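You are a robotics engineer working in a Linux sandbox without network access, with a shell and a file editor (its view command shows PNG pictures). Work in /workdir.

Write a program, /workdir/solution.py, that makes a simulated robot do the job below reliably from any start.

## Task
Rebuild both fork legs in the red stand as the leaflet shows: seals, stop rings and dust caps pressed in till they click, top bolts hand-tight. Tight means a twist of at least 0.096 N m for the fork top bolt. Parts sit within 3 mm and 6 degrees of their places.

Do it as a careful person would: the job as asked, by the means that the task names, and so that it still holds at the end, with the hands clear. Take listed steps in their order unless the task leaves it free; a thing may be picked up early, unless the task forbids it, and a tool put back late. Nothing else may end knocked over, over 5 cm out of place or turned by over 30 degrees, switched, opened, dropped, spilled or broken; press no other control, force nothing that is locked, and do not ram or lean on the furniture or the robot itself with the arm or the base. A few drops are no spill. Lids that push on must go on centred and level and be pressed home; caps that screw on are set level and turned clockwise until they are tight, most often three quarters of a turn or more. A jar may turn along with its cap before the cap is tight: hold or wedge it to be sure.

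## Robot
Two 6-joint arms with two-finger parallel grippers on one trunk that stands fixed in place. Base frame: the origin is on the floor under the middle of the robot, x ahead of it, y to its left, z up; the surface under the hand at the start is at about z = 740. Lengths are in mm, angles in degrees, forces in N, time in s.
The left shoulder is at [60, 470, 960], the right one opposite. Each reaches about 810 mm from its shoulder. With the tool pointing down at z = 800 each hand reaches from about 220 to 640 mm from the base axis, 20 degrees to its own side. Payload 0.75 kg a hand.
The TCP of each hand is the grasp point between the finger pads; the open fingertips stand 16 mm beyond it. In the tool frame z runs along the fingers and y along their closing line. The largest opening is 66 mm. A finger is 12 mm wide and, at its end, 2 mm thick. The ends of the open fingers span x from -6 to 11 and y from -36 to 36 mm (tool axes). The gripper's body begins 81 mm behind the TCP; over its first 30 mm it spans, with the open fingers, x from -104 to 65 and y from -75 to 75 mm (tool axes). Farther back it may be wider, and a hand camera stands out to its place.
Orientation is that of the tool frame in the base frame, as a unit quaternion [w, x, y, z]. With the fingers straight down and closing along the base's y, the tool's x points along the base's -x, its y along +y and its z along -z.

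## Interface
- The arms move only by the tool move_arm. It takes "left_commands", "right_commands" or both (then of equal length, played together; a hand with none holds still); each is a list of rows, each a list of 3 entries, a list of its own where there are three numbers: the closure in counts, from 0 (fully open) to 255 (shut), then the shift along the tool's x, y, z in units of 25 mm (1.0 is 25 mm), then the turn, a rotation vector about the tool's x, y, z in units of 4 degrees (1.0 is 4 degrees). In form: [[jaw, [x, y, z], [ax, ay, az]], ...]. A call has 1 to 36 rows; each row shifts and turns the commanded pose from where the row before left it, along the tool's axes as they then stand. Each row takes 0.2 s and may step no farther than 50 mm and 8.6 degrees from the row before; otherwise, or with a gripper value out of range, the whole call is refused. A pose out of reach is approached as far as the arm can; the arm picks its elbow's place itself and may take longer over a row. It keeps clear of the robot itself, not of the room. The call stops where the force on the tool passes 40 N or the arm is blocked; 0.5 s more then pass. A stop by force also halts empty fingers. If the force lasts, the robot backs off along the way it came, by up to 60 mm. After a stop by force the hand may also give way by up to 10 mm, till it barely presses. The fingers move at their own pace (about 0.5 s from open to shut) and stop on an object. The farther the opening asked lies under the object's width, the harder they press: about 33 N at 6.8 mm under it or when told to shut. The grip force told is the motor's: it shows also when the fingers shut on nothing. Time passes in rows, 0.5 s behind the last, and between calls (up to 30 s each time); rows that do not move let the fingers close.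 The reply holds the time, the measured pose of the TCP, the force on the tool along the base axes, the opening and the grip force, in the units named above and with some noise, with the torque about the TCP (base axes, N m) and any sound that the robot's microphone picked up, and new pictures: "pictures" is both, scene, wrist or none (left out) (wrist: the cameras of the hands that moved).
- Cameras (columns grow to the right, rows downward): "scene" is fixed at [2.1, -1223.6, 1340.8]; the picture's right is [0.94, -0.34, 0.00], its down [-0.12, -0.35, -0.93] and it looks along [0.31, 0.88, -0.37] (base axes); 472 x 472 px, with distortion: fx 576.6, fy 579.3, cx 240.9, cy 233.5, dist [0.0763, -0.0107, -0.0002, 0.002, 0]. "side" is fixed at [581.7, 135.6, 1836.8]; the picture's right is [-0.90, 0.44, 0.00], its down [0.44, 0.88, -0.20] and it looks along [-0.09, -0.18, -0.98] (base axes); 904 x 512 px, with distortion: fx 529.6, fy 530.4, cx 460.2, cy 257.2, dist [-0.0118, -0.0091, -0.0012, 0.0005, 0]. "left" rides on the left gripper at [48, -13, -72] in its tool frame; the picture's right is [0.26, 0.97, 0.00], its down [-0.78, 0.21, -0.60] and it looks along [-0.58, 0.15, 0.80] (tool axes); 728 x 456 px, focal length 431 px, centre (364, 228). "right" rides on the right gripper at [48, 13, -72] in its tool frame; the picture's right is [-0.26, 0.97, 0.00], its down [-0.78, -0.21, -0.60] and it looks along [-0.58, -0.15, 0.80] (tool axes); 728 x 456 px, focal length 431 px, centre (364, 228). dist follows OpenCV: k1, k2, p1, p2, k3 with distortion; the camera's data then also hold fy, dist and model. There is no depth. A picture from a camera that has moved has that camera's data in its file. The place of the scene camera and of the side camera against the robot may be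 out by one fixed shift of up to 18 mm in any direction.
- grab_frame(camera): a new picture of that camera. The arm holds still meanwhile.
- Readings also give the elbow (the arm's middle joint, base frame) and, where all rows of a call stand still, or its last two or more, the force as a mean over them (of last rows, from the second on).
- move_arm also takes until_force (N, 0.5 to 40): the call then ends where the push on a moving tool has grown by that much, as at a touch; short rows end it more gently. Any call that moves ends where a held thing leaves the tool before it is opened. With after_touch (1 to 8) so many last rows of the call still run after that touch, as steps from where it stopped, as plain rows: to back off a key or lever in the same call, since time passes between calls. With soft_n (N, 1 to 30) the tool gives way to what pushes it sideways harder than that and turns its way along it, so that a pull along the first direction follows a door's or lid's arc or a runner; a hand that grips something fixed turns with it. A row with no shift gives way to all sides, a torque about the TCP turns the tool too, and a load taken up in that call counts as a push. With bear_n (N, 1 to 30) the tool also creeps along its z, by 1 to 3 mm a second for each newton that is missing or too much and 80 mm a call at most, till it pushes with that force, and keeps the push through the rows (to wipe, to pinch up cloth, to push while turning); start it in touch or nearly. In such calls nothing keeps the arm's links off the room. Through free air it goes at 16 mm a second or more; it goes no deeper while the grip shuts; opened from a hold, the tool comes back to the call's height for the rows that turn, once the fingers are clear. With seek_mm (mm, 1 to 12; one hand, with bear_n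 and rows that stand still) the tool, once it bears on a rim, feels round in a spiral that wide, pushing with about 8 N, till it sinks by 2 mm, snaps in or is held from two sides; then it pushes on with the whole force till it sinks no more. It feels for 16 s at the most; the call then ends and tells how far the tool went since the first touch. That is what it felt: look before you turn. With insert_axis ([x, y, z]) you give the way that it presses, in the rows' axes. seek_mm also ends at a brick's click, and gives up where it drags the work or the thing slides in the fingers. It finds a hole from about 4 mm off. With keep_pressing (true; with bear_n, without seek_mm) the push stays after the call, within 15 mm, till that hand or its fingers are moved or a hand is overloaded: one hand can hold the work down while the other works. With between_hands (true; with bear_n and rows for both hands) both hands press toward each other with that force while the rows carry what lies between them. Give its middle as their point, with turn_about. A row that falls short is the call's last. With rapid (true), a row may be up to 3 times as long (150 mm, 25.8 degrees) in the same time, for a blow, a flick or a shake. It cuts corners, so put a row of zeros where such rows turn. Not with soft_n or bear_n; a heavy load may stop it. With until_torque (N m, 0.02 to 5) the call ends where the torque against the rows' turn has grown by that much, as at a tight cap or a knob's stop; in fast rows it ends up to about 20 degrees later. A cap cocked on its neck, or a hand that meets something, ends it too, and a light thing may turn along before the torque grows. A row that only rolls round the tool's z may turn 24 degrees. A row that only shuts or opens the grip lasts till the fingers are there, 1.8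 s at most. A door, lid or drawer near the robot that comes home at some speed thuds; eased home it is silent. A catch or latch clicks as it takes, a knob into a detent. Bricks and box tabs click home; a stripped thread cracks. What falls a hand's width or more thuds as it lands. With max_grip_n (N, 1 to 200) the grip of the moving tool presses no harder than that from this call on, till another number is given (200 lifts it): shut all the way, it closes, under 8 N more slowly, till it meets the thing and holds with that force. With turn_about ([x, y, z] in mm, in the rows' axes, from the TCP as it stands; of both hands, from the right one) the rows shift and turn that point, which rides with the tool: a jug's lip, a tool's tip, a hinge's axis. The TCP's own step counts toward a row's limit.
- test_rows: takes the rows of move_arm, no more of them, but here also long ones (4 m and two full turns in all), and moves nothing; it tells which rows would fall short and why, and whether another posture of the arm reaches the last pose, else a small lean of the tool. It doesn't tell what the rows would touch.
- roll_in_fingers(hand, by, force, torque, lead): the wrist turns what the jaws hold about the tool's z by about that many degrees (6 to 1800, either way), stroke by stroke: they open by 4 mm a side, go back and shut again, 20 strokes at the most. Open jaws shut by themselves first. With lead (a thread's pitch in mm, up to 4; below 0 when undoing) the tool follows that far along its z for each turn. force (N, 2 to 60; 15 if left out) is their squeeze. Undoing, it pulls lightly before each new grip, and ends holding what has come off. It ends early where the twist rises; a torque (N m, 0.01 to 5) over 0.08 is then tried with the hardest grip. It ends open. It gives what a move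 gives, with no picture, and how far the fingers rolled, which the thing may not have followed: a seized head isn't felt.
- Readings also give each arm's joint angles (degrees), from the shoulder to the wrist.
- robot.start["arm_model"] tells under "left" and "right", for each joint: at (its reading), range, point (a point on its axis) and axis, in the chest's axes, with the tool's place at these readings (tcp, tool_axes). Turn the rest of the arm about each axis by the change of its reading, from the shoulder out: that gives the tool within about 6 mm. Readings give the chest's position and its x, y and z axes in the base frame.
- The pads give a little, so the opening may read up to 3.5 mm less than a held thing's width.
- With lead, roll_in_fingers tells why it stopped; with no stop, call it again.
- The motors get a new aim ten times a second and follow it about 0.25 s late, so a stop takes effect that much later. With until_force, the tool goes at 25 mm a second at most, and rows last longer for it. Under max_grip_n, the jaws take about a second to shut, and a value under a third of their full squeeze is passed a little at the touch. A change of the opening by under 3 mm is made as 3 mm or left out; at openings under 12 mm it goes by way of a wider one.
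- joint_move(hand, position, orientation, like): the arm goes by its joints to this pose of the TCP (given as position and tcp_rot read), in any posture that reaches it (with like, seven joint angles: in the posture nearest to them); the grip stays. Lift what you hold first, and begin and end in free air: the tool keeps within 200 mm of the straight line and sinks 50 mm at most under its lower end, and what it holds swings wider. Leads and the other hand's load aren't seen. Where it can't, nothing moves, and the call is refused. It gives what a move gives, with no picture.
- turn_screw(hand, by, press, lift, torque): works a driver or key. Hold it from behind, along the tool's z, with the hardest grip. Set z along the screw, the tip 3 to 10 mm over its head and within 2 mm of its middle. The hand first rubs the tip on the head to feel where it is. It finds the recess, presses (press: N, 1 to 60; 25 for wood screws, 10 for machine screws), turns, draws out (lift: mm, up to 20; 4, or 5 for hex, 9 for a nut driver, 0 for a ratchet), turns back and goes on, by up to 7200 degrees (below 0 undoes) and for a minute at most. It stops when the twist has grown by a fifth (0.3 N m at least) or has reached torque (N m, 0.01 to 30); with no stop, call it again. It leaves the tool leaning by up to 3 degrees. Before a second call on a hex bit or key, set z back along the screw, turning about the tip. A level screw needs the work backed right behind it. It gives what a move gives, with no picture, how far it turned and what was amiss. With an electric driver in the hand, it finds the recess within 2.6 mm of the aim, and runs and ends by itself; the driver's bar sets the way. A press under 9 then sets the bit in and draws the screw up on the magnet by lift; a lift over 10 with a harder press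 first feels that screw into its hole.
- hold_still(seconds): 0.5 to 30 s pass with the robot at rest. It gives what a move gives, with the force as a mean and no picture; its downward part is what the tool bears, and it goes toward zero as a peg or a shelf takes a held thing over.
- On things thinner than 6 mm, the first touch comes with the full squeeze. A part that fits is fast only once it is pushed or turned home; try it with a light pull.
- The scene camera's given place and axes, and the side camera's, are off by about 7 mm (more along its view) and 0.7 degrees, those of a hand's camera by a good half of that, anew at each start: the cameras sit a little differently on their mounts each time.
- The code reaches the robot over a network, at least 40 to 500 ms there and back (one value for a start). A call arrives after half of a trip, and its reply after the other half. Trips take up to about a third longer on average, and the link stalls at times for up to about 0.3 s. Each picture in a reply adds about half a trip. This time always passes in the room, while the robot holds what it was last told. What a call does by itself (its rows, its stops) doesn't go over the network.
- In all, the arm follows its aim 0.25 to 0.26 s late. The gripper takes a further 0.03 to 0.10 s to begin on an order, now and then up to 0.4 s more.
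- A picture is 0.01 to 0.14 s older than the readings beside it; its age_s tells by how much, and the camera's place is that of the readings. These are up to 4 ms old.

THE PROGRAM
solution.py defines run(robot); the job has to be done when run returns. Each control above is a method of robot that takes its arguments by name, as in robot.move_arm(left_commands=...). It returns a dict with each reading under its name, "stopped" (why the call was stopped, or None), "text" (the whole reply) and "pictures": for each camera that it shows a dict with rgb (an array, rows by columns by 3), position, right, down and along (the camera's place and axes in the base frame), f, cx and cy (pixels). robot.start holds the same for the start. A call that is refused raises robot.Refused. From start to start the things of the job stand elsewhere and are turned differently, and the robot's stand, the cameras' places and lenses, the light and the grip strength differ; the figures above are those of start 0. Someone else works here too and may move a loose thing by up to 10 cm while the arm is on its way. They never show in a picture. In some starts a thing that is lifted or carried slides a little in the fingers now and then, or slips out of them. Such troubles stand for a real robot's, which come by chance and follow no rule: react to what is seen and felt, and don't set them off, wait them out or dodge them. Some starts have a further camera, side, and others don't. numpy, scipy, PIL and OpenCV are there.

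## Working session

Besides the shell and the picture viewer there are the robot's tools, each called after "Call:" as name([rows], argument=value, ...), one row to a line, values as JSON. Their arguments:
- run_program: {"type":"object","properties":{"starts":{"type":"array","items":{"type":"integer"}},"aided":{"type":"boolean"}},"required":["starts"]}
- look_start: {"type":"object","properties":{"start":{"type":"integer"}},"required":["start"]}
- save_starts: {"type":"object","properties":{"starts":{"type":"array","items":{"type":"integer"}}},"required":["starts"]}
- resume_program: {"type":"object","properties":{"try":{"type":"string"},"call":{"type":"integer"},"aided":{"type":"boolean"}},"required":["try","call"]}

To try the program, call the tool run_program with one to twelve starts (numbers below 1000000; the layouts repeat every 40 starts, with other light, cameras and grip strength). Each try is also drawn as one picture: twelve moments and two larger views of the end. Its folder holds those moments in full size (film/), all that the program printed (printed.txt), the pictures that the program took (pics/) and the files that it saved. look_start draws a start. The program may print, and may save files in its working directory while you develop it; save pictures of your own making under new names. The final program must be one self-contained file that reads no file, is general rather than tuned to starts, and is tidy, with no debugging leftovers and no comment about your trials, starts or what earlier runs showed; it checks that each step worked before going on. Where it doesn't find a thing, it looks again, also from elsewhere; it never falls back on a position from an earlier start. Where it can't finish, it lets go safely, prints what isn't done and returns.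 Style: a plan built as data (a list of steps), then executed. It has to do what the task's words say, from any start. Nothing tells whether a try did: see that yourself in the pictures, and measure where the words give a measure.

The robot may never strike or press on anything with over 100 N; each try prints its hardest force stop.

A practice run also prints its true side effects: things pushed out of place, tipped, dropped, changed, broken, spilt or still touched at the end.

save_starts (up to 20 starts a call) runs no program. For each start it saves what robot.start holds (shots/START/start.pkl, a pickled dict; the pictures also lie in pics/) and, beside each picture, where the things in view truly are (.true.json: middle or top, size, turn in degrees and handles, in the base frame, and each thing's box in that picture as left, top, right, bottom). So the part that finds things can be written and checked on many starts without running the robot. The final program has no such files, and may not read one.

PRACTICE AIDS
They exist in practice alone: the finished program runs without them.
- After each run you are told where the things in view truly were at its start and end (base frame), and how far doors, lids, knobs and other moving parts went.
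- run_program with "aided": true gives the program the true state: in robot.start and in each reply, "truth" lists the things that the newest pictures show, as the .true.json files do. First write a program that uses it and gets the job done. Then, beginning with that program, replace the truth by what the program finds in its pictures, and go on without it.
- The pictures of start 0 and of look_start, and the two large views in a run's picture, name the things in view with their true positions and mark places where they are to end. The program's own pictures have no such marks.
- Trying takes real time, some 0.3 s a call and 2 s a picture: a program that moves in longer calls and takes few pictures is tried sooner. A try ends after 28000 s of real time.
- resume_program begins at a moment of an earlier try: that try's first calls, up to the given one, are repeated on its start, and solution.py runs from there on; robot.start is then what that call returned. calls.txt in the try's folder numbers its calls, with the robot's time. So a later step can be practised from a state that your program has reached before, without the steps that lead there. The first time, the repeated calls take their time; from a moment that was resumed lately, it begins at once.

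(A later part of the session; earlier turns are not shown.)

```bash
cd /workdir; cat src/00*.py src/10_geometry.py src/15_shapes.py src/20_world.py
```

```text
"""Rebuilds two fork legs with two soft arms and their hand cameras.

Lengths are in mm and angles in degrees. All places are given in the frame of the kit (tray and stand), which is
found anew at each start, together with the errors of each arm's joint readings and of its camera mount.
"""
import itertools
from dataclasses import dataclass

import cv2
import numpy as np
from scipy.optimize import least_squares
from scipy.spatial import ConvexHull
from scipy.spatial.distance import cdist
from scipy.spatial.transform import Rotation

# ---------------------------------------------------------------------------------------------------- geometry

X, Y, Z = np.eye(3)


def unit(v):
    v = np.asarray(v, float)
    return v / (np.linalg.norm(v, axis=-1, keepdims=True) + 1e-12)


def norm(v):
    return np.linalg.norm(v, axis=-1)


def angle_between(a, b):
    return np.degrees(np.arccos(np.clip(np.sum(unit(a) * unit(b), -1), -1, 1)))


def about(axis, degrees):
    """Rotation matrices about the coordinate axis 0, 1 or 2, for one angle or an array of them."""
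    a = np.radians(degrees)
    i, j = (axis + 1) % 3, (axis + 2) % 3
    m = np.zeros(np.shape(a) + (3, 3))
    m[..., axis, axis] = 1
    m[..., i, i] = m[..., j, j] = np.cos(a)
    m[..., j, i] = np.sin(a)
    m[..., i, j] = -np.sin(a)
    return m


def turn(vector):
    return cv2.Rodrigues(np.radians(np.asarray(vector, float)))[0]


def turn_vector(matrix):
    return Rotation.from_matrix(matrix).as_rotvec(degrees=True)


def turn_onto(a, b):
    """The shortest rotation that takes direction a to direction b."""
    return turn(unit(np.cross(a, b)) * angle_between(a, b))


def frame(position=(0, 0, 0), axes=np.eye(3)):
    position, axes = np.asarray(position, float), np.asarray(axes, float)
    m = np.zeros(np.broadcast_shapes(position.shape[:-1], axes.shape[:-2]) + (4, 4))
    m[..., :3, :3], m[..., :3, 3], m[..., 3, 3] = axes, position, 1
    return m


def frame_along(position, axis):
    """A frame whose z is the given axis."""
    z = unit(axis)
    x = unit(np.cross(Y if abs(z[1]) < 0.8 else X, z))
    return frame(position, np.c_[x, np.cross(z, x), z])


def inverse(pose):
    axes = np.swapaxes(pose[..., :3, :3], -1, -2)
    return frame(-(axes @ pose[..., :3, 3:])[..., 0], axes)


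def carry(pose, points):
    return np.asarray(points, float) @ np.swapaxes(pose[..., :3, :3], -1, -2) + (
        pose[:3, 3] if pose.ndim == 2 else pose[:, None, :3, 3])


def shifted(pose, by):
    return frame(pose[..., :3, 3] + by, pose[..., :3, :3])


def blend(a, b, share):
    return frame(a[:3, 3] + share * (b[:3, 3] - a[:3, 3]),
                 a[:3, :3] @ turn(share * turn_vector(a[:3, :3].T @ b[:3, :3])))


def leaning(heading, tilt, roll):
    """Tool axes: the fingers lean from straight down toward a heading; at roll 180 the camera is on top."""
    return about(2, heading) @ about(1, 180 - np.asarray(tilt, float)) @ about(2, roll)


def circle(radius, height=0.0, count=24):
    a = np.arange(count) * 2 * np.pi / count
    return np.c_[radius * np.cos(a), radius * np.sin(a), np.full(count, float(height))]


# ---------------------------------------------------------------------------------------------------- the robot's build

HANDS = ("left", "right")
SIDE = {"left": 1, "right": -1}
SHOULDER = {hand: np.array([60.0, 470 * SIDE[hand], 960]) for hand in HANDS}
UPPER_ARM, FOREARM, WRIST_TO_TCP = np.array([60.0, 0, 300]), 300.0, 199.7
READING_SIGN = {"left": np.array([-1.0, 1, 1, -1, 1, -1]), "right": np.ones(6)}
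JOINT_LOW = np.array([-120.0, -95, 24, -170, 9, -170])
JOINT_HIGH = np.array([120.0, 66, 165, 170, 118, 170])
FULL_GAP = 66.0


def forward(q):
    """Tool pose, elbow and wrist for joint angles, from the shoulder."""
    q = np.asarray(q, float)
    upper = about(2, q[..., 0]) @ about(1, q[..., 1])
    fore = upper @ about(1, q[..., 2])
    elbow = upper @ UPPER_ARM
    wrist = elbow + FOREARM * fore[..., 2]
    axes = fore @ about(2, q[..., 3]) @ about(1, q[..., 4]) @ about(2, q[..., 5])
    return frame(wrist + WRIST_TO_TCP * axes[..., 2], axes), elbow, wrist


def backward(pose):
    """Joint angles (elbow up, wrist bent forward) for tool poses given from the shoulder."""
    axes = pose[..., :3, :3]
    w = pose[..., :3, 3] - WRIST_TO_TCP * axes[..., 2]
    upper, d = norm(UPPER_ARM), norm(w)
    waist = np.degrees(np.arctan2(w[..., 1], w[..., 0]))
    slope = np.degrees(np.arctan2(norm(w[..., :2]), w[..., 2]))
    at_shoulder = np.degrees(np.arccos(np.clip((upper ** 2 + d * d - FOREARM ** 2) / (2 * upper * d), -1, 1)))
    at_wrist = np.degrees(np.arccos(np.clip((FOREARM ** 2 + d * d - upper ** 2) / (2 * FOREARM * d), -1, 1)))
    shoulder = slope - at_shoulder - np.degrees(np.arctan2(UPPER_ARM[0], UPPER_ARM[2]))
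    m = np.swapaxes(about(2, waist) @ about(1, slope + at_wrist), -1, -2) @ axes
    return np.stack([waist, shoulder, slope + at_wrist - shoulder,
                     np.degrees(np.arctan2(m[..., 1, 2], m[..., 0, 2])),
                     np.degrees(np.arccos(np.clip(m[..., 2, 2], -1, 1))),
                     np.degrees(np.arctan2(m[..., 2, 1], -m[..., 2, 0]))], -1)


def joint_room(q):
    """How many degrees the tightest joint has left; below 0 the pose is out of reach."""
    return np.minimum(q - JOINT_LOW, JOINT_HIGH - q).min(-1)


def jacobian(q):
    """Shift (mm) and turn (degrees) of the tool for a degree of each joint."""
    poses = forward(np.vstack([q, q + 1e-3 * np.eye(6)]))[0]
    return 1e3 * np.c_[poses[1:, :3, 3] - poses[0, :3, 3], turn_vector(poses[1:, :3, :3] @ poses[0, :3, :3].T)].T


def finger_balls(gap):
    """Balls (x, y, z, radius) on the faces of both fingers, in the tool frame."""
    tip = np.array([[-1.3, 0, 15.8], [8.5, 0, 15.8], [8.5, 2.2, 15.8], [-1.3, 2.2, 15.8]])
    root = np.array([[-24.0, 6, -47], [24, 6, -47], [21, 27, -47], [-21, 27, -47]])
    rings = [tip + (root - tip) * share for share in (0, 0.08, 0.17, 0.3, 0.45, 0.62, 0.8, 1)]
    one = np.vstack(rings + [(ring + np.roll(ring, 1, 0)) / 2 for ring in rings[3:]])
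    one = np.vstack([np.c_[one, np.zeros(len(one))], [[x, 16, -56, 12] for x in (-16, 0, 17)]]) + [0, gap / 2, 0, 0]
    return np.vstack([one, one * [1, -1, 1, 1]])


BODY_BALLS = np.array(
    [[x, y, -87, 14] for x in (-9, 9) for y in range(-63, 64, 21)]
    + [[x, y, z, 13] for x, z in ((-32, -91), (-52, -98), (-72, -102), (-93, -106), (-102, -112)) for y in (-12, 12)]
    + [[x, y, z, 13] for x, z in ((30, -90), (48, -83), (52, -100), (32, -112)) for y in (-18, 0, 18)]
    + [[0, 0, z, 34] for z in (-125, -155, -185, -205)], float)
# ---------------------------------------------------------------------------------------------------- turned shapes

def line_points(a, b, spacing):
    a, b = np.asarray(a, float), np.asarray(b, float)
    count = max(2, int(norm(b - a) / spacing))
    return a + (b - a) * ((np.arange(count) + 0.5) / count)[:, None], np.tile(unit(b - a), (count, 1))


def joined(pieces):
    return np.vstack([p for p, _ in pieces]), np.vstack([t for _, t in pieces])


class Shape:
    """A body of revolution about z. Its profile lists (radius, height, whether that circle shows as an edge)."""
    CELL = 0.2
    round_up_to = np.inf

    def __init__(self, *profile, pitch=0.0):
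        self.profile, self.pitch = np.array(profile, float), pitch
        self.radius, self.bottom, self.top = self.profile[:, 0].max(), self.profile[:, 1].min(), self.profile[:, 1].max()
        self.length = self.top - self.bottom
        self.spacing = max(1.2, self.length / 60)
        corners = np.rint((self.profile[:, :2] - [0, self.bottom]) / self.CELL).astype(np.int32) + [0, 4]
        solid = np.zeros((corners[:, 1].max() + 5, corners[:, 0].max() + 5), np.uint8)
        self.solid = cv2.erode(cv2.fillPoly(solid, [corners], 1), np.ones((5, 5), np.uint8)) > 0

    def hit(self, eye, points):
        """The height at which the line from the eye to each point meets the body first, or nan. All in the body's frame."""
        way = eye - points
        square, mixed = (way[:, :2] ** 2).sum(1) + 1e-9, (way[:, :2] * points[:, :2]).sum(1)
        root = np.sqrt(np.maximum(mixed ** 2 - square * ((points[:, :2] ** 2).sum(1) - self.radius ** 2), 0))
        ends = np.sort((np.array([self.bottom, self.top]) - points[:, 2:]) / (way[:, 2:] + 1e-9), 1)
        enter = np.maximum(np.maximum((-mixed - root) / square, ends[:, 0]), 0)
        leave = np.minimum(np.minimum((root - mixed) / square, ends[:, 1]), 1)
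        near = leave > enter
        t = enter[near, None] + (leave - enter)[near, None] * np.linspace(1, 0.01, 28) ** 1.5
        p = points[near, None] + t[..., None] * way[near, None]
        rows = np.clip(np.rint((p[..., 2] - self.bottom) / self.CELL).astype(int) + 4, 0, len(self.solid) - 1)
        columns = np.minimum(np.rint(norm(p[..., :2]) / self.CELL).astype(int), self.solid.shape[1] - 1)
        inside = self.solid[rows, columns]
        heights = np.full(len(points), np.nan)
        heights[near] = np.where(inside.any(1), p[np.arange(len(p)), inside.argmax(1), 2], np.nan)
        return heights

    def hides(self, eye, points):
        return np.isfinite(self.hit(eye, points))

    def edges(self, eye):
        """Points and tangents of the circles and outlines that the body itself does not hide from the eye."""
        pieces = []
        for (r, z, shown), (next_r, next_z, _) in zip(self.profile, np.roll(self.profile, -1, 0)):
            if shown:
                points = circle(r, z, 64)
                pieces.append((points, np.cross(Z, points) / r))
            if next_z - z > 1.6 and r > 0 and z < self.round_up_to:
                cosine = (r + (next_r - r) / (next_z - z) * (eye[2] - z)) / (norm(eye[:2]) + 1e-9)
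                for side in (-1, 1) if abs(cosine) < 0.97 else ():
                    out = about(2, side * np.degrees(np.arccos(cosine))) @ unit(eye * [1, 1, 0])
                    pieces.append(line_points(r * out + Z * z, next_r * out + Z * next_z, self.spacing))
        points, tangents = joined(pieces)
        clear = ~self.hides(eye, points)
        return points[clear], tangents[clear]


class HexHeaded(Shape):
    """A turned shape with a chamfered hexagon on top, one corner of it along x."""
    round_up_to, CORNER, CHAMFER, TOP_CORNER = 1.0, 11.2, 1.0, 10.3

    def edges(self, eye):
        foot, shoulder = circle(self.CORNER, 1.5, 6), circle(self.CORNER, self.top - self.CHAMFER, 6)
        top = circle(self.TOP_CORNER, self.top, 6)
        facing = ((eye - foot) * (foot + np.roll(foot, -1, 0)) * [1, 1, 0]).sum(1) > 0
        lines = [(top[k - 1], top[k]) for k in range(6)] + [(shoulder[k - 1], shoulder[k]) for k in range(6)]
        lines += [(foot[k - 1], foot[k]) for k in range(6) if facing[k - 1]]
        lines += [(foot[k], shoulder[k]) for k in range(6) if facing[k] or facing[k - 1]]
        points, tangents = joined([line_points(a, b, self.spacing) for a, b in lines])
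        clear = ~self.hides(eye, points)
        return joined([super().edges(eye), (points[clear], tangents[clear])])


SHAPES = {
    "leg": Shape((13.3, 900, 0), (19, 900, 0), (19, 918, 0), (24, 935, 1), (24, 960.2, 1), (23.3, 961, 0),
                 (20, 961, 1), (19, 959.5, 0), (19, 939.5, 0), (13.3, 939.5, 0)),
    "tube top": Shape((11.05, 1036, 0), (13, 1036, 0), (13, 1065.3, 1), (12.2, 1066, 0), (11.05, 1066, 1)),
    "capped leg": Shape((0, 918, 0), (19, 918, 0), (24, 935, 1), (24, 960.2, 1), (22.5, 962.5, 0), (22.5, 968.3, 1),
                        (16, 973.5, 1), (13, 973.5, 0), (13, 1030, 0), (0, 1030, 0)),
    "driver": Shape((0, -30, 0), (17.7, -30, 1), (17.7, 18, 0), (21, 18, 1), (21, 28.5, 1), (19.25, 30, 1), (0, 30, 0)),
    "washer": Shape((13.9, -0.8, 0), (18, -0.8, 0), (18, 0.8, 1), (13.9, 0.8, 1)),
    "seal": Shape((13.4, -5, 1), (18.5, -5, 1), (18.5, 5, 1), (14.45, 5, 1), (13.4, 3, 0)),
    "ring": Shape((16.9, -0.6, 0), (17.95, -0.6, 0), (17.95, 0, 1), (16.9, 0, 1)),
    "tube": Shape((11, -130, 0), (12.2, -129.6, 1), (13, -128.8, 0), (13.05, -126.3, 1), (13.05, -111, 1), (13, -111, 0),
                  (13, 129.3, 1), (12.2, 130, 0), (11.05, 130, 1)),
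    "cap": Shape((13.5, -8.5, 1), (17.6, -8.5, 1), (18.3, -7.5, 0), (18.3, -2.5, 0), (22.5, -2.5, 1), (22.5, 3.3, 1),
                 (16, 8.5, 1), (13.5, 8.5, 1)),
    "damper": Shape((0, -50, 0), (6.1, -50, 1), (6.1, 38, 0), (10.2, 38, 1), (10.3, 41.5, 1), (10.3, 46.5, 1),
                    (10, 50, 1), (0, 50, 0)),
    "spring": Shape((6.8, -59.4, 0), (8.5, -60, 1), (9, -59, 0), (9, 59.2, 1), (8.5, 60, 0), (6.8, 59.4, 1), pitch=7.5),
    "spacer": Shape((7.2, -13, 1), (10, -13, 1), (10, 13, 1), (7.1, 13, 1)),
    "bolt": HexHeaded((0, -12.5, 0), (9.6, -12.5, 1), (10.42, -11.7, 0), (10.42, -1.2, 0), (13, -1.2, 1), (13, 0.9, 1),
                      (12.3, 1.5, 0), (9.9, 1.5, 0), (9.9, 11.5, 0), (9.0, 12.5, 0), (0, 12.5, 0)),
}
# ---------------------------------------------------------------------------------------------------- the kit

TABLE, TRAY, RIM, TUBE_TOP = 740.0, 749.0, 961.0, 1066.0
TRAY_LOW, TRAY_HIGH = np.array([290.0, -380]), np.array([600.0, 380])
LEG = {hand: np.array([465.0, 60 * SIDE[hand], 0]) for hand in HANDS}
HOLDERS = {"washer": (327, 135, 763.6), "ring": (327, 270, 763.6), "damper": (394, 180, 761), "spring": (504, 200, 764),
           "tube": (564, 225.5, 768)}
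DRIVER_HOME = np.array([335.0, 0, 779])

# Boxes as (least x, most x, least y, most y, top); those of the second list stand on both sides of the stand.
BOXES = [(150, 1300, -1000, 1000, TABLE), (290, 600, -380, 380, TRAY), (400, 530, -100, 100, 761),
         (440, 490, -98, 98, 800), (420, 510, -78, 78, 915),
         (622, 900, -700, -45, 780), (640, 900, -700, -45, 840), (667, 900, -700, -45, 900), (695, 900, -700, -45, 1015)]
PAIRED_BOXES = [(290, 600, 380, 390, 767), (382, 406, 139, 151, 758), (382, 406, 194, 206, 758), (490, 518, 154, 166, 760),
                (490, 518, 234, 246, 760), (547, 581, 129, 141, 763), (547, 581, 309, 321, 763)]
BOXES += PAIRED_BOXES + [(x0, x1, -y1, -y0, top) for x0, x1, y0, y1, top in PAIRED_BOXES]


def floor_at(xy):
    return np.where(np.all((xy[..., :2] > TRAY_LOW) & (xy[..., :2] < TRAY_HIGH), -1), TRAY, TABLE)


def holder_pose(kind, hand):
    """Where the kit keeps a part: rings flat on their posts, rods level with their tops pointing outward."""
    return frame(np.multiply(HOLDERS[kind], [1, SIDE[hand], 1]), about(0, 0 if kind in ("washer", "ring") else -90 * SIDE[hand]))


@dataclass(eq=False)
class Part:
    kind: str
    pose: np.ndarray

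    @property
    def shape(self):
        return SHAPES[self.kind]

    @property
    def place(self):
        return self.pose[:3, 3]


class Room:
    """What the arms have to keep clear of: boxes, upright columns and the loose parts."""
    FAR = 110.0

    def __init__(self):
        self.parts = []
        self.columns = {(hand, "leg"): (LEG[hand], 24, RIM) for hand in HANDS}
        self.columns.update({(hand, kind): (holder_pose(kind, hand)[:3, 3], SHAPES[kind].radius - 1, 762)
                             for hand in HANDS for kind in ("washer", "ring")})
        self.put_robot(np.zeros(3))

    def put_robot(self, origin):
        self.boxes = BOXES + [(origin[0] - 300, origin[0] + 180, origin[1] - 640, origin[1] + 640, 828)]
        self.columns.update({(hand, "foot"): (origin + SHOULDER[hand], 100, 900) for hand in HANDS})

    def distance(self, points, skip=()):
        """Distance of each point from the nearest thing, up to FAR."""
        flat = points.reshape(-1, 3).astype(np.float32)
        order = np.argsort(flat[:, 2])
        x, y, z = flat[order].T.copy()
        nearest = np.full(len(z), self.FAR, np.float32)

        def meet(count, *gaps):
            outside = np.sqrt(sum(np.maximum(gap, 0) ** 2 for gap in gaps))
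            nearest[:count] = np.minimum(nearest[:count], outside + np.minimum(np.maximum.reduce(gaps), 0))

        for x0, x1, y0, y1, top in self.boxes:
            n = np.searchsorted(z, top + self.FAR)
            meet(n, np.maximum(x0 - x[:n], x[:n] - x1), np.maximum(y0 - y[:n], y[:n] - y1), z[:n] - top)
        for name, (centre, radius, top) in self.columns.items():
            n = np.searchsorted(z, top + self.FAR) * (name not in skip)
            meet(n, np.hypot(x[:n] - centre[0], y[:n] - centre[1]) - radius, z[:n] - top)
        for part in self.parts:
            n = np.searchsorted(z, part.place[2] + 30 + self.FAR) * (part not in skip)
            local = carry(inverse(part.pose), flat[order[:n]])
            meet(n, norm(local[:, :2]) - part.shape.radius, np.abs(local[:, 2]) - part.shape.top)
        result = np.empty_like(nearest)
        result[order] = nearest
        return result.reshape(points.shape[:-1])cat: 'src/00*.py': No such file or directory
```

```bash
cd /workdir; cat src/30_arm.py
```

```text
# ---------------------------------------------------------------------------------------------------- moving an arm

USUAL_PLAY = np.array([0.16, 0.9, 0.25, 0.12, 0.17, 0.1])
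USUAL_SAG = np.array([0, -0.4, -0.2, 0, -0.15, 0])
STIFFNESS = np.array([0.75, 4.6, 4.0, 0.55, 0.9, 0.2])
TRAVEL_ROOM = 16.0
NO_LOAD = np.zeros((0, 4))


class Trouble(Exception):
    """A step went wrong; it is tried again from a fresh look."""


def jaw_for(gap):
    return int(np.clip(round(255 * (1 - gap / FULL_GAP)), 0, 255))


def read_pose(reply, hand):
    w, x, y, z = reply[hand + "_tcp_rot"]
    return frame(np.array(reply[hand + "_position"]) - SHOULDER[hand], Rotation.from_quat([x, y, z, w]).as_matrix())


class Arm:
    """One arm. Joint angles q are as read; the true pose in the kit's frame follows from offsets and base.

    held is the part in its fingers, with the pose in the tool's frame, and lost is a part as it was when it left them
    unasked. claims are postures that the arm is about to take.
    """

    def __init__(self, robot, hand, room):
        self.robot, self.hand, self.room = robot, hand, room
        self.other = None
        self.base = SHOULDER[hand].copy()
        self.offsets = np.zeros(6)
        self.sag, self.slack, self.heading = USUAL_SAG.copy(), USUAL_PLAY.copy(), np.zeros(6)
        self.jaw, self.clicks = 0, 0
        self.held, self.lost, self.claims = None, None, []
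        self.random = np.random.default_rng(1)
        self.take_in(robot.start)
        self.command = read_pose(robot.start, hand)

    def take_in(self, reply):
        """Joins the coarse joint readings with the finer reading of the tool's place."""
        self.clicks += any(sound in reply.get("text", "") for sound in ("snap", "click"))
        self.reply = reply
        self.gap = reply[self.hand + "_finger_gap"]
        q = np.array(reply[self.hand + "_joint angles"])[[0, 1, 3, 4, 5, 6]] * READING_SIGN[self.hand]
        told, model = read_pose(reply, self.hand), forward(q)[0]
        weight = np.array([0.6, 0.6, 0.6, 1, 1, 1])
        miss = np.r_[told[:3, 3] - model[:3, 3], turn_vector(told[:3, :3] @ model[:3, :3].T)]
        self.q = q + np.linalg.lstsq(np.vstack([jacobian(q) * weight[:, None], np.eye(6)]),
                                     np.r_[miss * weight, np.zeros(6)], rcond=None)[0]

    def pose_at(self, q):
        return shifted(forward(q + self.offsets)[0], self.base)

    @property
    def pose(self):
        return self.pose_at(self.q)

    def joints_for(self, pose):
        return backward(shifted(pose, -self.base)) - self.offsets

    # -- keeping clear

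    @property
    def load(self):
        if self.held is None:
            return NO_LOAD
        shape = self.held.shape
        points = np.vstack([circle(shape.radius, z, 8) for z in np.linspace(shape.bottom, shape.top, 2 + int(shape.length / 14))])
        return np.c_[carry(self.held.pose, points), np.zeros(len(points))]

    def balls(self, q, gap=None, loaded=True):
        """Centres and radii of balls that cover fingers, load, hand and arm, for rows of joint angles."""
        pose, elbow, wrist = forward(np.atleast_2d(q) + self.offsets)
        hand = np.vstack([finger_balls(self.gap if gap is None else gap), self.load if loaded else NO_LOAD, BODY_BALLS])
        share = np.linspace(0, 1, 7)[None, :, None]
        links = np.concatenate([elbow[:, None] + share * (wrist - elbow)[:, None], share[:, 2:] * elbow[:, None]], 1)
        return (np.concatenate([carry(pose, hand[:, :3]), links], 1) + self.base,
                np.r_[hand[:, 3], np.full(7, 38.0), np.full(5, 50.0)])

    def apart(self, q, their_q):
        """For rows of joint angles, the room between this arm and the other one in any of its given postures."""
        def thinned(arm, rows):
            centres, radii = arm.balls(rows)
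            used = (radii > 5) | (np.arange(len(radii)) % 5 == 0)
            return centres[:, used], radii[used]

        (centres, radii), (theirs, their_radii) = thinned(self, q), thinned(self.other, their_q)
        between = cdist(centres.reshape(-1, 3), theirs.reshape(-1, 3)) - np.tile(their_radii, len(theirs))
        return (between.min(1).reshape(centres.shape[:2]) - radii).min(1)

    def clearance(self, q):
        """For rows of joint angles, the room that the arm has; from the other arm it keeps somewhat more."""
        centres, radii = self.balls(q)
        return np.minimum((self.room.distance(centres) - radii).min(1),
                          self.apart(q, np.array([self.other.q] + self.other.claims)) - 10)

    def free_between(self, a, b, need):
        steps = int(np.ceil((np.abs(b - a) * [1, 1, 0.8, 0.4, 0.5, 0.3]).sum() / 1.6)) + 2
        path = np.linspace(a, b, steps)
        return all(self.clearance(part).min() >= need for part in (path[::5], path) if len(part))

    def route(self, goal):
        """Joint waypoints to the goal: straight, by way of a lift, or by two growing random trees."""
        start = self.q
        need = min(TRAVEL_ROOM, self.clearance(np.array([start, goal])).min() - 1.5)
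        if self.free_between(start, goal, need):
            return [goal]
        trees = [[(end, None)] for end in (start, goal)]
        for tree in trees:
            for up, back in ((40, 0), (100, 20), (180, 50), (260, 90), (330, 130)):
                pose = self.pose_at(tree[0][0])
                q = self.joints_for(shifted(pose, Z * up - back * unit((pose[:3, 3] - self.base) * [1, 1, 0])))
                if joint_room(q) < 0 or not self.free_between(tree[-1][0], q, need):
                    break
                tree.append((q, len(tree) - 1))
        pairs = sorted(itertools.product(range(len(trees[0])), range(len(trees[1]))), key=sum)[1:]
        for attempt in range(600):
            for i, j in pairs:
                if self.free_between(trees[0][i][0], trees[1][j][0], need):
                    return self.shortened(self.branch(trees[0], i)[::-1] + self.branch(trees[1], j), need)
            side = attempt % 2
            q = start + (goal - start) * self.random.uniform(0, 1, 6) + self.random.normal(0, 25, 6) - [0, 15, 0, 0, 0, 0]
            q = np.clip(q, JOINT_LOW, JOINT_HIGH)
            nearest = [int(np.argmin([np.abs(node - q).sum() for node, _ in tree])) for tree in trees]
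            origin, pairs = trees[side][nearest[side]][0], []
            q = origin + (q - origin) * self.random.choice([0.15, 0.4, 1])
            if self.free_between(origin, q, need):
                trees[side].append((q, nearest[side]))
                nearest[side] = len(trees[side]) - 1
                pairs = [tuple(nearest)]
        raise Trouble("no free way for the %s arm" % self.hand)

    @staticmethod
    def branch(tree, index):
        nodes = []
        while index is not None:
            node, index = tree[index]
            nodes.append(node)
        return nodes

    def shortened(self, nodes, need):
        path, i = [], 0
        while i < len(nodes) - 1:
            i = next(j for j in range(len(nodes) - 1, i, -1) if j == i + 1 or self.free_between(nodes[i], nodes[j], need))
            path.append(nodes[i])
        return path

    # -- commands

    def play(self, aims, **options):
        """Sends joint aims as rows and keeps track of the commanded pose. Gives the reason of a stop, if any."""
        rows, poses, pose = [], [], self.command
        for goal in forward(np.array(aims))[0]:
            spin = turn_vector(pose[:3, :3].T @ goal[:3, :3])
            count = int(max(norm(goal[:3, 3] - pose[:3, 3]) / 49, norm(spin) / 8.5)) + 1
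            step = (goal[:3, 3] - pose[:3, 3]) / count
            for _ in range(count):
                rows.append([int(self.jaw), (step @ pose[:3, :3] / 25).tolist(), (spin / count / 4).tolist()])
                pose = frame(pose[:3, 3] + step, pose[:3, :3] @ turn(spin / count))
                poses.append(pose)
        for first in range(0, len(rows), 36):
            reply = self.robot.move_arm(**{self.hand + "_commands": rows[first:first + 36]}, **options)
            self.take_in(reply)
            self.other.take_in(reply)
            self.command = poses[first:first + 36][-1]
            if reply["stopped"]:
                self.command = read_pose(reply, self.hand)
                if "left the tool" in reply["stopped"] and self.held:
                    self.lose()
                return reply["stopped"]
        return None

    def lose(self):
        self.lost, self.held = Part(self.held.kind, self.pose @ self.held.pose), None
        raise Trouble("the %s is no longer in the %s hand" % (self.lost.kind, self.hand))

    @property
    def aim(self):
        return backward(self.command)

    def follow(self, path, touching=False, **options):
        """Leads the joints along a path. Each aim runs ahead by the slack that friction leaves, and by the sag.

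        In free air both are learnt from what falls short, and a stop is a trouble. In touch a stop is told instead.
        """
        start = self.q
        moves = np.diff(np.vstack([start, path]), axis=0)
        ways = np.sign(moves) * (np.abs(moves) * len(path) > 0.02)
        aims = list(path + self.sag + ways * self.slack)
        aims[-1] += 0.4 * self.slack * [0, ways[-1, 1] == 0, 0, 0, 0, 0]
        stopped = self.play([(self.aim + aims[0]) / 2] + aims + [aims[-1]] * 2 + [path[-1] + self.sag], **options)
        way = ways[-1]
        short = (path[-1] - self.q) * np.abs(way)
        short += 0.04 * way * ((self.q - start) * way < 0.015)
        if not touching:
            if stopped:
                raise Trouble("the %s arm was stopped: %s" % (self.hand, stopped))
            reverse = (way * self.heading < 0) & (np.abs(path[-1] - start) < 2)
            self.slack = np.clip(self.slack + 0.2 * short * way * reverse, 0.6 * USUAL_PLAY, 1.7 * USUAL_PLAY)
            self.sag = self.sag + np.clip(np.where(reverse, 0.3, 0.5) * short, -0.7, 0.7)
        self.heading = np.where(way == 0, self.heading, way)
        return stopped

    def travel(self, goal):
        """Goes to joint angles through free air."""
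        drift = 0.6 * (self.sag - USUAL_SAG)
        self.command, self.sag = forward(self.aim - drift)[0], self.sag - drift
        path = [self.q]
        for q in self.route(goal):
            poses = forward(np.linspace(path[-1], q, 30))[0]
            pace = np.maximum(norm(np.diff(poses[:, :3, 3], axis=0)) / 42,
                              norm(turn_vector(np.swapaxes(poses[:-1, :3, :3], 1, 2) @ poses[1:, :3, :3])) / 8.0)
            path += list(np.linspace(path[-1], q, int(29 * pace.max()) + 2)[1:])
        self.follow(np.array(path[1:-1] + [goal + share * (path[-2] - goal) for share in (0.4, 0.1, 0)]))

    def glide(self, goal, pace=8.0, **options):
        """Goes straight to a pose, at so many mm a row."""
        start = self.pose
        count = int(max(norm(goal[:3, 3] - start[:3, 3]) / pace,
                        norm(turn_vector(start[:3, :3].T @ goal[:3, :3])) / 5)) + 1
        shares = np.r_[np.arange(1, count), count - 0.3, count] / count
        path = self.joints_for(np.array([blend(start, goal, share) for share in shares]))
        if np.abs(np.diff(np.vstack([self.q, path]), axis=0)).max() > 25 or path[:, 2].min() < 14:
            raise Trouble("the %s arm cannot go straight to its goal" % self.hand)
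        return self.follow(path, **options)

    def settle(self, goal, point=np.zeros(3), within=0.5, height=1.0, lean=0.7, tries=10):
        """Nudges as few joints as will do till a point of the tool is where the goal pose has it, or something is in the way."""
        sag, weight = self.sag, 1 / np.array([within, within, height, lean, lean, lean])
        for left in range(tries, -1, -1):
            pose = self.pose
            miss = np.r_[carry(goal, point) - carry(pose, point), turn_vector(goal[:3, :3] @ pose[:3, :3].T)]
            if norm(miss[:2]) < within and abs(miss[2]) < height and norm(miss[3:]) < lean:
                return True
            if np.abs(self.sag - sag).max() > 1.1:
                self.sag = sag
                self.play([self.q + sag])
                return False
            moves = jacobian(self.q + self.offsets)
            moves[:3] += np.cross(np.radians(moves[3:].T), pose[:3, :3] @ point).T
            best = None
            for used in itertools.product((0, 1), repeat=6):
                m = moves * weight[:, None] * used
                change = np.linalg.solve(m.T @ m + np.eye(6), m.T @ (miss * weight))
                cost = ((m @ change - miss * weight) ** 2).sum() + change @ change + (0.04 * norm(m.T)) @ (0.04 * norm(m.T))
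                best = (cost, change) if best is None or cost < best[0] else best
            if left:
                self.follow(self.q + best[1][None])
        return False

    def clear_off(self, distance=45.0):
        """Leaves what the empty fingers are at, by the freest of a few straight ways."""
        pose = self.pose
        back = -unit(pose[:3, 2] * [1, 1, 0])
        ways = unit([back + 0.15 * Z, 0.4 * Z - pose[:3, 2], Z])
        paths = [self.joints_for(shifted(np.tile(pose, (6, 1, 1)), np.outer(np.arange(1, 7) * distance / 6, way))) for way in ways]
        room = [np.minimum(self.clearance(path), 12).sum() + 10 * min(joint_room(path).min(), 0) for path in paths]
        self.glide(shifted(pose, distance * ways[np.argmax(room)]), 10, touching=True)

    def give(self, point, force):
        """How far the joints give way to a force that the tool exerts at a point."""
        lever = self.pose[:3, :3] @ point
        moves = jacobian(self.q + self.offsets)
        return (np.degrees(moves[:3].T @ force) + moves[3:].T @ np.cross(lever, force)) / 1000 / STIFFNESS

    def set_gap(self, gap, rows=1, **options):
        self.jaw = jaw_for(gap)
        self.play([self.aim] * rows, **options)
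```

```bash
cd /workdir; cat src/40_vision.py src/50_calibration.py
```

```text
# ---------------------------------------------------------------------------------------------------- pictures

NOMINAL_MOUNT = {
    hand: frame([48.3, -12.7 * s, -72.6], Rotation.from_matrix(
        [[0.256 * s, -0.7757, -0.5768], [0.9667, 0.2054 * s, 0.1529 * s], [0, -0.5967, 0.8024]]).as_matrix())
    for hand, s in SIDE.items()}
FINGER_HULL = ConvexHull(
    [[-1.3, -0.1, 15.8], [8.5, -0.1, 15.8], [8.5, 2.2, 15.8], [-1.3, 2.2, 15.8], [-17.8, 4.5, -30], [15.7, 3.5, -20],
     [15.7, 17.7, -20], [-15, 21, -30]] + [[x, y, z] for x, z in ((-27, -52), (24, -42), (28, -52)) for y in (4, 27)]
).equations
HAND_HULL = ConvexHull([[x, y, z] for x, w, z in ((-30, 75, -60), (30, 75, -60), (-115, 22, -95), (65, 30, -72),
                                                 (-115, 22, -120), (65, 30, -120), (-35, 35, -230), (35, 35, -230))
                        for y in (-w, w)]).equations


def crosses(hull, eye, points, margin):
    """Whether the line from the eye to each point passes through a convex body, grown by a margin."""
    start = hull[:, :3] @ eye + hull[:, 3] - margin
    rate = (points - eye) @ hull[:, :3].T
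    with np.errstate(divide="ignore", invalid="ignore"):
        t = -start / rate
    return np.where(rate < 0, t, 0).max(1, initial=0) < np.where(rate >= 0, t, 1).min(1, initial=1)


class View:
    """One picture of a hand camera, with the posture of both arms at that moment."""

    def __init__(self, arm, picture):
        self.arm, self.q, self.gap = arm, arm.q.copy(), arm.gap
        self.other_q, self.other_gap = arm.other.q.copy(), arm.other.gap
        self.rgb, self.focal = picture["rgb"], picture["f"]
        self.middle = np.array([picture["cx"], picture["cy"]], float) - 0.5
        self.image = cv2.GaussianBlur(np.sqrt(self.rgb.astype(np.float32)), (0, 0), 0.7)
        self.camera, self.mask, self.paints = arm.pose @ arm.mount, None, None

    @property
    def tool(self):
        return self.camera @ inverse(self.arm.mount)

    def move(self, by):
        """Corrects the camera's place, and that of its arm with it."""
        self.camera, self.arm.base = shifted(self.camera, by), self.arm.base + by

    def pixels(self, seen):
        """Pixels of points that are given in the camera's frame."""
        return self.middle + self.focal * seen[..., :2] / np.maximum(seen[..., 2:], 1.0)

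    def project(self, points):
        return self.pixels(carry(inverse(self.camera), points))

    def rays(self, pixels):
        flat = (np.atleast_2d(pixels) - self.middle) / self.focal
        return unit(np.c_[flat, np.ones(len(flat))] @ self.camera[:3, :3].T)

    def in_frame(self, points, border=5):
        seen = carry(inverse(self.camera), points)
        uv = self.pixels(seen)
        return (seen[:, 2] > 12) & np.all(uv > border, 1) & np.all(uv < np.array(self.rgb.shape[1::-1]) - border, 1)

    def shows(self, points, bodies=(), margin=0.8, border=5):
        """Which points are in the picture and hidden neither by a hand nor by one of the bodies (shape, pose)."""
        clear, eye = self.in_frame(points, border), self.camera[:3, 3]
        for tool, gap, own in ((self.tool, self.gap, True), (self.arm.other.pose_at(self.other_q), self.other_gap, False)):
            local, origin = carry(inverse(tool), points[clear]), carry(inverse(tool), eye)
            hidden = np.zeros(len(local), bool) if own else crosses(HAND_HULL, origin, local, 3)
            for mirror in ([1, 1, 1], [1, -1, 1]):
                hidden |= crosses(FINGER_HULL, origin * mirror - Y * gap / 2, local * mirror - Y * gap / 2, margin)
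            clear[clear] = ~hidden
        for shape, pose in bodies:
            clear[clear] = ~shape.hides(carry(inverse(pose), eye), carry(inverse(pose), points[clear]))
        return clear

    def open_mask(self):
        """1 where the picture looks past both hands, else 0."""
        if self.mask is None:
            rows, columns = self.rgb.shape[:2]
            pixels = np.stack(np.meshgrid(np.arange(3.5, columns, 8), np.arange(3.5, rows, 8)), -1)
            clear = self.shows(self.camera[:3, 3] + 600 * self.rays(pixels.reshape(-1, 2)), margin=2, border=0)
            self.mask = np.kron(clear.reshape(pixels.shape[:2]), np.ones((8, 8))).astype(np.float32)
        return self.mask


def sample(image, pixels):
    flat = np.asarray(pixels, np.float32).reshape(-1, 2)
    rows = max(1, -(-len(flat) // 4096))
    padded = np.resize(flat, (rows * 4096, 2)).reshape(rows, 4096, 2) if rows > 1 else flat[None]
    values = cv2.remap(image, padded, None, cv2.INTER_LINEAR, borderMode=cv2.BORDER_REPLICATE)
    return values.reshape((-1,) + image.shape[2:])[:len(flat)].reshape(np.shape(pixels)[:-1] + image.shape[2:])


# ---------------------------------------------------------------------------------------------------- fitting edges

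EDGE_STEP = 0.5
FAINT_EDGE = 0.3


class Edges:
    """Edge points of a model in one view. place(x) gives the model's frame in the camera's for parameters x.

    The outline of a dark coil is closed by taking the darkest colour over one pitch.
    """

    def __init__(self, view, points, tangents, place, pitch=0.0):
        self.view, self.points, self.tangents, self.place, self.pitch = view, points, tangents, place, pitch

    def measure(self, x, reach):
        """Normal shift of each point per parameter, and the edge strength along its normal."""
        view, pose = self.view, self.place(x)
        uv = view.pixels(carry(pose, self.points))
        step = 100 * (view.pixels(carry(pose, self.points + 0.01 * self.tangents)) - uv)
        along = unit(step)
        normal = along[:, ::-1] * [1, -1]
        nudged = np.array([self.place(x + 0.01 * e) for e in np.eye(len(x))])
        rates = 100 * ((view.pixels(carry(nudged, self.points)) - uv) * normal).sum(-1).T
        offsets = np.arange(-reach - 1, reach + 1.1, EDGE_STEP)
        line = uv[:, None] + offsets[:, None] * normal[:, None]
        if self.pitch:
            step = step * self.pitch * np.abs(self.tangents[:, 2:])
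            colours = np.min([sample(view.image, line + k * step[:, None]) for k in np.linspace(-0.55, 0.55, 12)], 0)
        else:
            colours = np.mean([sample(view.image, line + k * along[:, None]) for k in (-1.2, 0, 1.2)], 0)
        return rates, norm(colours[:, 4:] - colours[:, :-4])


def edge_peaks(strength):
    """Where along each normal the strength has a peak, in steps, and how trustworthy that peak is."""
    before, here, after = np.roll(strength, 1, 1), strength, np.roll(strength, -1, 1)
    peak = (here >= before) & (here > after) & (here > FAINT_EDGE)
    peak[:, [0, -1]] = False
    place = np.arange(strength.shape[1]) + 0.5 * (before - after) / np.minimum(before - 2 * here + after, -1e-6)
    return place, peak * here / (here + 1.0)


def search_edges(rates, trust, centre, spread, random):
    """The change of the parameters that lays most model points on edges, by a narrowing random search."""
    picked = np.linspace(0, len(rates) - 1, min(len(rates), 300)).astype(int)
    rates, trust, middle = rates[picked].astype(np.float32), trust[picked].astype(np.float32), trust.shape[1] // 2
    rows = np.arange(len(rates)) * trust.shape[1]
    stiffness = (rates * spread).T @ (rates * spread) / len(rates)
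    trials = np.vstack([np.zeros(len(spread)), centre + spread * random.normal(size=(3000, len(spread)))])
    width = np.sqrt(np.trace(stiffness))
    for keep in (60, 30, 12, 4, 1):
        width = max(width / 2.2, 0.8)
        steps = np.arange(-int(3 * width / EDGE_STEP), int(3 * width / EDGE_STEP) + 1)
        table = np.max([np.roll(trust, k, 1) * np.exp(-0.5 * (k * EDGE_STEP / width) ** 2) for k in steps], 0)
        table[:, [0, -1]] = 0
        index = np.clip(np.rint(trials.astype(np.float32) @ rates.T / EDGE_STEP).astype(int) + middle, 0, 2 * middle)
        score = table.ravel()[index + rows].mean(1) - 0.004 * (((trials - centre) / spread) ** 2).sum(1)
        best = trials[np.argsort(-score)[:keep]]
        scatter = np.linalg.cholesky(np.linalg.inv(stiffness * 4 / width ** 2 + 4 * np.eye(len(spread))))
        trials = np.vstack([best, np.repeat(best, 1200 // keep, 0)
                            + spread * (random.normal(size=(1200 // keep * keep, len(spread))) @ scatter.T)])
    return best[0]


def fit_edges(model, spread, reaches=(12, 4, 2), start=None):
    """Fits parameters (0 give or take spread) so that the edges of model(x) meet those in the pictures.

    Gives the parameters, the share of model points that met an edge, and their number.
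    """
    spread, random = np.asarray(spread, float), np.random.default_rng(0)
    x = np.zeros(len(spread)) if start is None else np.array(start, float)
    for reach in reaches:
        measured = [edges.measure(x, reach) for edges in model(x) if len(edges.points)]
        if sum(len(rates) for rates, _ in measured) < 12:
            return x, 0.0, 0
        rates = np.vstack([m[0] for m in measured])
        place, trust = edge_peaks(np.vstack([m[1] for m in measured]))
        place = (place - place.shape[1] // 2) * EDGE_STEP
        change = search_edges(rates, trust, -x, spread, random) if reach > 4 else np.zeros(len(x))
        for window in (min(reach / 2, 1.8), 1.0, 0.7, 0.7):
            apart = place - (rates @ change)[:, None]
            weight = trust / (1 + (apart / window) ** 2) ** 2
            pick = (np.arange(len(rates)), weight.argmax(1))
            w = weight[pick] * min(1.0, 300 / len(rates)) ** 0.5 / 0.5
            change = np.linalg.solve((rates.T * w) @ rates + np.diag(spread ** -2.0),
                                     rates.T @ (w * place[pick]) - x / spread ** 2)
        x = x + change
    met = (trust[pick] > 0) & (np.abs(apart[pick]) < 1.0)
    return x, met.mean(), int(met.sum())


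def nudge(x):
    return frame(x[:3], turn(x[3:6]))


def body_edges(view, shape, pose, others, place, stretch=np.eye(3)):
    """The edges of a body at a pose that the view shows, but for those right before the lens."""
    eye = carry(inverse(pose), view.camera[:3, 3])
    points, tangents = shape.edges(eye)
    points = points @ stretch
    clear = view.shows(carry(pose, points), others) & (norm(points - eye) > 50)
    return Edges(view, points[clear], tangents[clear], place, shape.pitch)


def fit_body(views, shape, pose, spread, pivot=None, others=(), reaches=(12, 4, 2), stretch=np.eye(3)):
    """Refines a body's pose. It may shift and turn by about spread along the axes of the pivot frame."""
    pivot = frame(pose[:3, 3]) if pivot is None else pivot
    local = inverse(pivot) @ pose

    def model(x):
        for view in views:
            ahead = inverse(view.camera) @ pivot
            yield body_edges(view, shape, pivot @ nudge(x) @ local, others,
                             lambda y, ahead=ahead: ahead @ nudge(y) @ local, stretch)

    x, share, count = fit_edges(model, spread, reaches)
    return pivot @ nudge(x) @ local, share, count


def anchor(view, shape, pose, others=()):
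    """Corrects a view's place by a body whose pose is known. Tells whether that body was seen."""
    found, share, count = fit_body([view], shape, pose, [1.3, 1.3, 0.9, 0.01, 0.01, 0.01], others=others)
    if share > 0.4 and count > 20:
        view.move(pose[:3, 3] - found[:3, 3])
    return share > 0.4 and count > 20


def fit_together(views, known, shape, pose, spread, pivot, stretch=np.eye(3)):
    """Refines the places of all views and the pose of a body at once, against a known body (shape, pose)."""
    local, firsts = inverse(pivot) @ pose, [view.camera for view in views]

    def model(x):
        body = pivot @ nudge(x) @ local
        for k, view in enumerate(views):
            def ahead(y, k=k):
                return inverse(shifted(firsts[k], y[6 + 3 * k:9 + 3 * k]))

            view.camera = inverse(ahead(x))
            yield body_edges(view, shape, body, [known], lambda y, ahead=ahead: ahead(y) @ pivot @ nudge(y) @ local, stretch)
            yield body_edges(view, *known, [(shape, body)], lambda y, ahead=ahead: ahead(y) @ known[1])

    x, _, _ = fit_edges(model, np.r_[spread, np.full(3 * len(views), 0.7)], (3, 2))
    for k, view in enumerate(views):
        view.camera = firsts[k]
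        view.move(x[6 + 3 * k:9 + 3 * k])
    return pivot @ nudge(x) @ local
# ---------------------------------------------------------------------------------------------------- finding the kit

# Joint offsets, the shoulder's place against the kit, and the shift and turn of the camera's mount.
CALIBRATION_SPREAD = np.array([1.2] * 6 + [300, 300, 2] + [3] * 3 + [1] * 3)
KIT_BLOCKS = [((290.4, -379, TABLE), (599.6, 379, TRAY)), ((290.4, 378.8, 767.9), (599.6, 389.6, 767.9)),
              ((290.4, -389.6, 767.9), (599.6, -378.8, 767.9)), ((400.1, -99.8, 751.5), (529.9, 99.8, 760.8))]
LABEL = ((403.4, -35.4, 761.5), (414.8, 35.4, 761.5))
FINGER_LINES = (((-1.27, -0.07, 15.84), (-17.77, 4.56, -30)), ((-1.27, -0.07, 15.84), (8.49, -0.07, 15.84)),
                ((8.49, 2.14, 15.84), (15.7, 17.74, -20)))
LEGS = [(SHAPES["leg"], frame(LEG[hand])) for hand in HANDS]
STAND = [(Shape((0, 761, 0), (24, 761, 0), (24, 925, 0), (0, 925, 0)), frame([465, y, 0])) for y in (-60, -20, 20, 60)]


def block_edges(low, high, eye, spacing):
    """The edges of a block's top, and those at its foot that face the eye."""
    corners = np.array([[low[0], low[1], 0], [high[0], low[1], 0], [high[0], high[1], 0], [low[0], high[1], 0]])
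    pieces = []
    for a, b in zip(corners, np.roll(corners, -1, 0)):
        facing = np.cross(unit(b - a), Z) @ unit(eye - a - Z * low[2]) > 0.15 and high[2] > low[2]
        pieces += [line_points(a + Z * z, b + Z * z, spacing) for z in (high[2], low[2])[:1 + facing] if norm(b - a) > 11]
    return joined(pieces)


def kit_edges(view):
    """Edge points of the tray, the stand and what the tray keeps in its holders, as far as the view shows them."""
    eye = view.camera[:3, 3]
    points, tangents = joined([block_edges(*block, eye, 6) for block in KIT_BLOCKS] + [block_edges(*LABEL, eye, 3)])
    open_air = (np.abs(points[:, 1]) != 379) | (points[:, 2] > 760)
    pieces = [(points[open_air], tangents[open_air])]
    bodies = [(SHAPES[kind], holder_pose(kind, hand)) for kind in ("washer", "tube") for hand in HANDS]
    for shape, pose in bodies + LEGS:
        if view.in_frame(carry(pose, shape.profile[:, 1:2] * Z), -60).any():
            points, tangents = shape.edges(carry(inverse(pose), eye))
            step = 1 + (shape is not SHAPES["leg"])
            pieces.append((carry(pose, points[::step]), tangents[::step] @ pose[:3, :3].T))
    points, tangents = joined(pieces)
    clear = view.shows(points, STAND + LEGS, 2) & (norm(points - eye) < 650)
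    return points[clear], tangents[clear]


def finger_edges(view):
    pieces = [line_points((np.array(a) + Y * view.gap / 2) * mirror, (np.array(b) + Y * view.gap / 2) * mirror, 2.5)
              for a, b in FINGER_LINES for mirror in ([1, 1, 1], [1, -1, 1])]
    points, tangents = joined(pieces)
    clear = view.in_frame(carry(view.tool, points))
    return points[clear], tangents[clear]


def floor_picture(view, image, low, high, cell, height):
    """An image of the view laid out at a height over tray and table: the points, the values there and where it is seen."""
    grid = np.stack(np.meshgrid(np.arange(low[0], high[0], cell), np.arange(low[1], high[1], cell), indexing="ij"), -1)
    points = np.dstack([grid, floor_at(grid) + height])
    pixels = view.project(points.reshape(-1, 3)).reshape(points.shape[:2] + (2,))
    ahead = (points - view.camera[:3, 3]) @ view.camera[:3, 2] > 20
    seen = ahead & (sample(np.pad(view.open_mask()[1:-1, 1:-1], 1), pixels) > 0.99)
    return points, sample(image, pixels), seen


def match_colours(view, slack):
    """Shifts and turns a view till the green tray, the red plate and the wood round them lie where they belong."""
    rgb = cv2.blur(view.rgb.astype(np.float32), (5, 5))
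    redness = np.clip((rgb[..., 0] - rgb[..., 1]) / (rgb.sum(2) + 60), -0.05, 0.22)
    cell, low, high = 4.0, np.array([254, -440]), np.array([626, 440])
    margin = cell * int(slack / cell)
    camera, best = view.camera, (-np.inf, view.camera)
    for angle in np.arange(-6, 6.1, 1.5):
        view.camera = frame(camera[:3, 3], about(2, angle) @ camera[:3, :3])
        points, values, seen = floor_picture(view, redness, low - margin, high + margin, cell, 4)
        kit = points[int(margin / cell):-int(margin / cell), int(margin / cell):-int(margin / cell)]
        on_tray = (np.abs(kit[..., 0] - 445) < 155) & (np.abs(kit[..., 1]) < 390)
        on_plate = (np.abs(kit[..., 0] - 465) < 65) & (np.abs(kit[..., 1]) < 100)
        expected = np.where(on_plate, 2.0, np.where(on_tray, -1.0, 1.0)).astype(np.float32)
        scores = cv2.matchTemplate(np.where(seen, values - 0.01, 0).astype(np.float32), expected, cv2.TM_CCORR)
        shift = np.array(np.unravel_index(scores.argmax(), scores.shape)) * cell - margin
        if scores.max() > best[0]:
            best = (scores.max(), shifted(view.camera, np.r_[-shift, 0]))
    view.camera = best[1]


def place_view(view, spread, reaches):
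    """Corrects a view's camera pose by the kit's edges. Gives the share and the number of edge points met."""
    first = view.camera
    distance = np.median(norm(kit_edges(view)[0] - first[:3, 3]).tolist() or [300])
    pivot = first @ frame(distance * unit([0, -0.2, 1]))
    ahead = inverse(first) @ pivot

    def model(x):
        view.camera = pivot @ inverse(nudge(x)) @ inverse(ahead)
        yield Edges(view, *kit_edges(view), lambda y: ahead @ nudge(y) @ inverse(pivot))

    x, share, count = fit_edges(model, spread, reaches)
    view.camera = pivot @ inverse(nudge(x)) @ inverse(ahead)
    return share, count


class Calibration:
    """Learns from views of the kit where an arm stands and by how much its readings and its camera are off."""

    def __init__(self, arm, kit):
        self.arm, self.views, self.marks = arm, [], []
        self.adopt(np.r_[np.zeros(6), -kit, np.zeros(6)])

    def mount(self, x):
        return NOMINAL_MOUNT[self.arm.hand] @ nudge(x[9:])

    def camera(self, x, view):
        return shifted(forward(view.q + x[:6])[0], SHOULDER[self.arm.hand] + x[6:9]) @ self.mount(x)

    def adopt(self, x):
        self.x, self.arm.offsets, self.arm.mount = x, x[:6], self.mount(x)
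        self.arm.base = SHOULDER[self.arm.hand] + x[6:9]
        for view in self.views:
            view.camera = self.camera(x, view)

    def add(self, view, slack):
        """Takes in a view if the kit is found in it, within about slack of where it is expected."""
        first = view.camera
        for by_colour in (False, True)[slack > 20:]:
            view.camera = first
            if by_colour:
                match_colours(view, max(slack, 40))
            share, count = place_view(view, [4, 4, 6, 2, 2, 1.2], (28, 12, 4, 2))
            if share > 0.45 and count > 60:
                break
        else:
            view.camera = first
            return False
        points = kit_edges(view)[0]
        points = points[np.linspace(0, len(points) - 1, 30).astype(int)]
        self.views.append(view)
        self.marks.append((points, view.project(points)))

        def misses(x):
            off = [v.pixels(carry(inverse(self.camera(x, v)), p)) - uv for v, (p, uv) in zip(self.views, self.marks)]
            return np.r_[np.ravel(off) / 2, x / CALIBRATION_SPREAD]

        self.adopt(least_squares(misses, self.x, loss="soft_l1", x_scale=CALIBRATION_SPREAD).x)
        return True

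    def refine(self):
        """Fits all that is unknown to the edges of the kit and of the fingers in all views at once."""
        def model(x):
            self.adopt(x)
            for view in self.views:
                yield Edges(view, *kit_edges(view), lambda y, view=view: inverse(self.camera(y, view)))
                yield Edges(view, *finger_edges(view), lambda y: inverse(self.mount(y)))

        x, share, _ = fit_edges(model, CALIBRATION_SPREAD, (4, 4, 3, 2), self.x)
        self.adopt(x)
        return share
```

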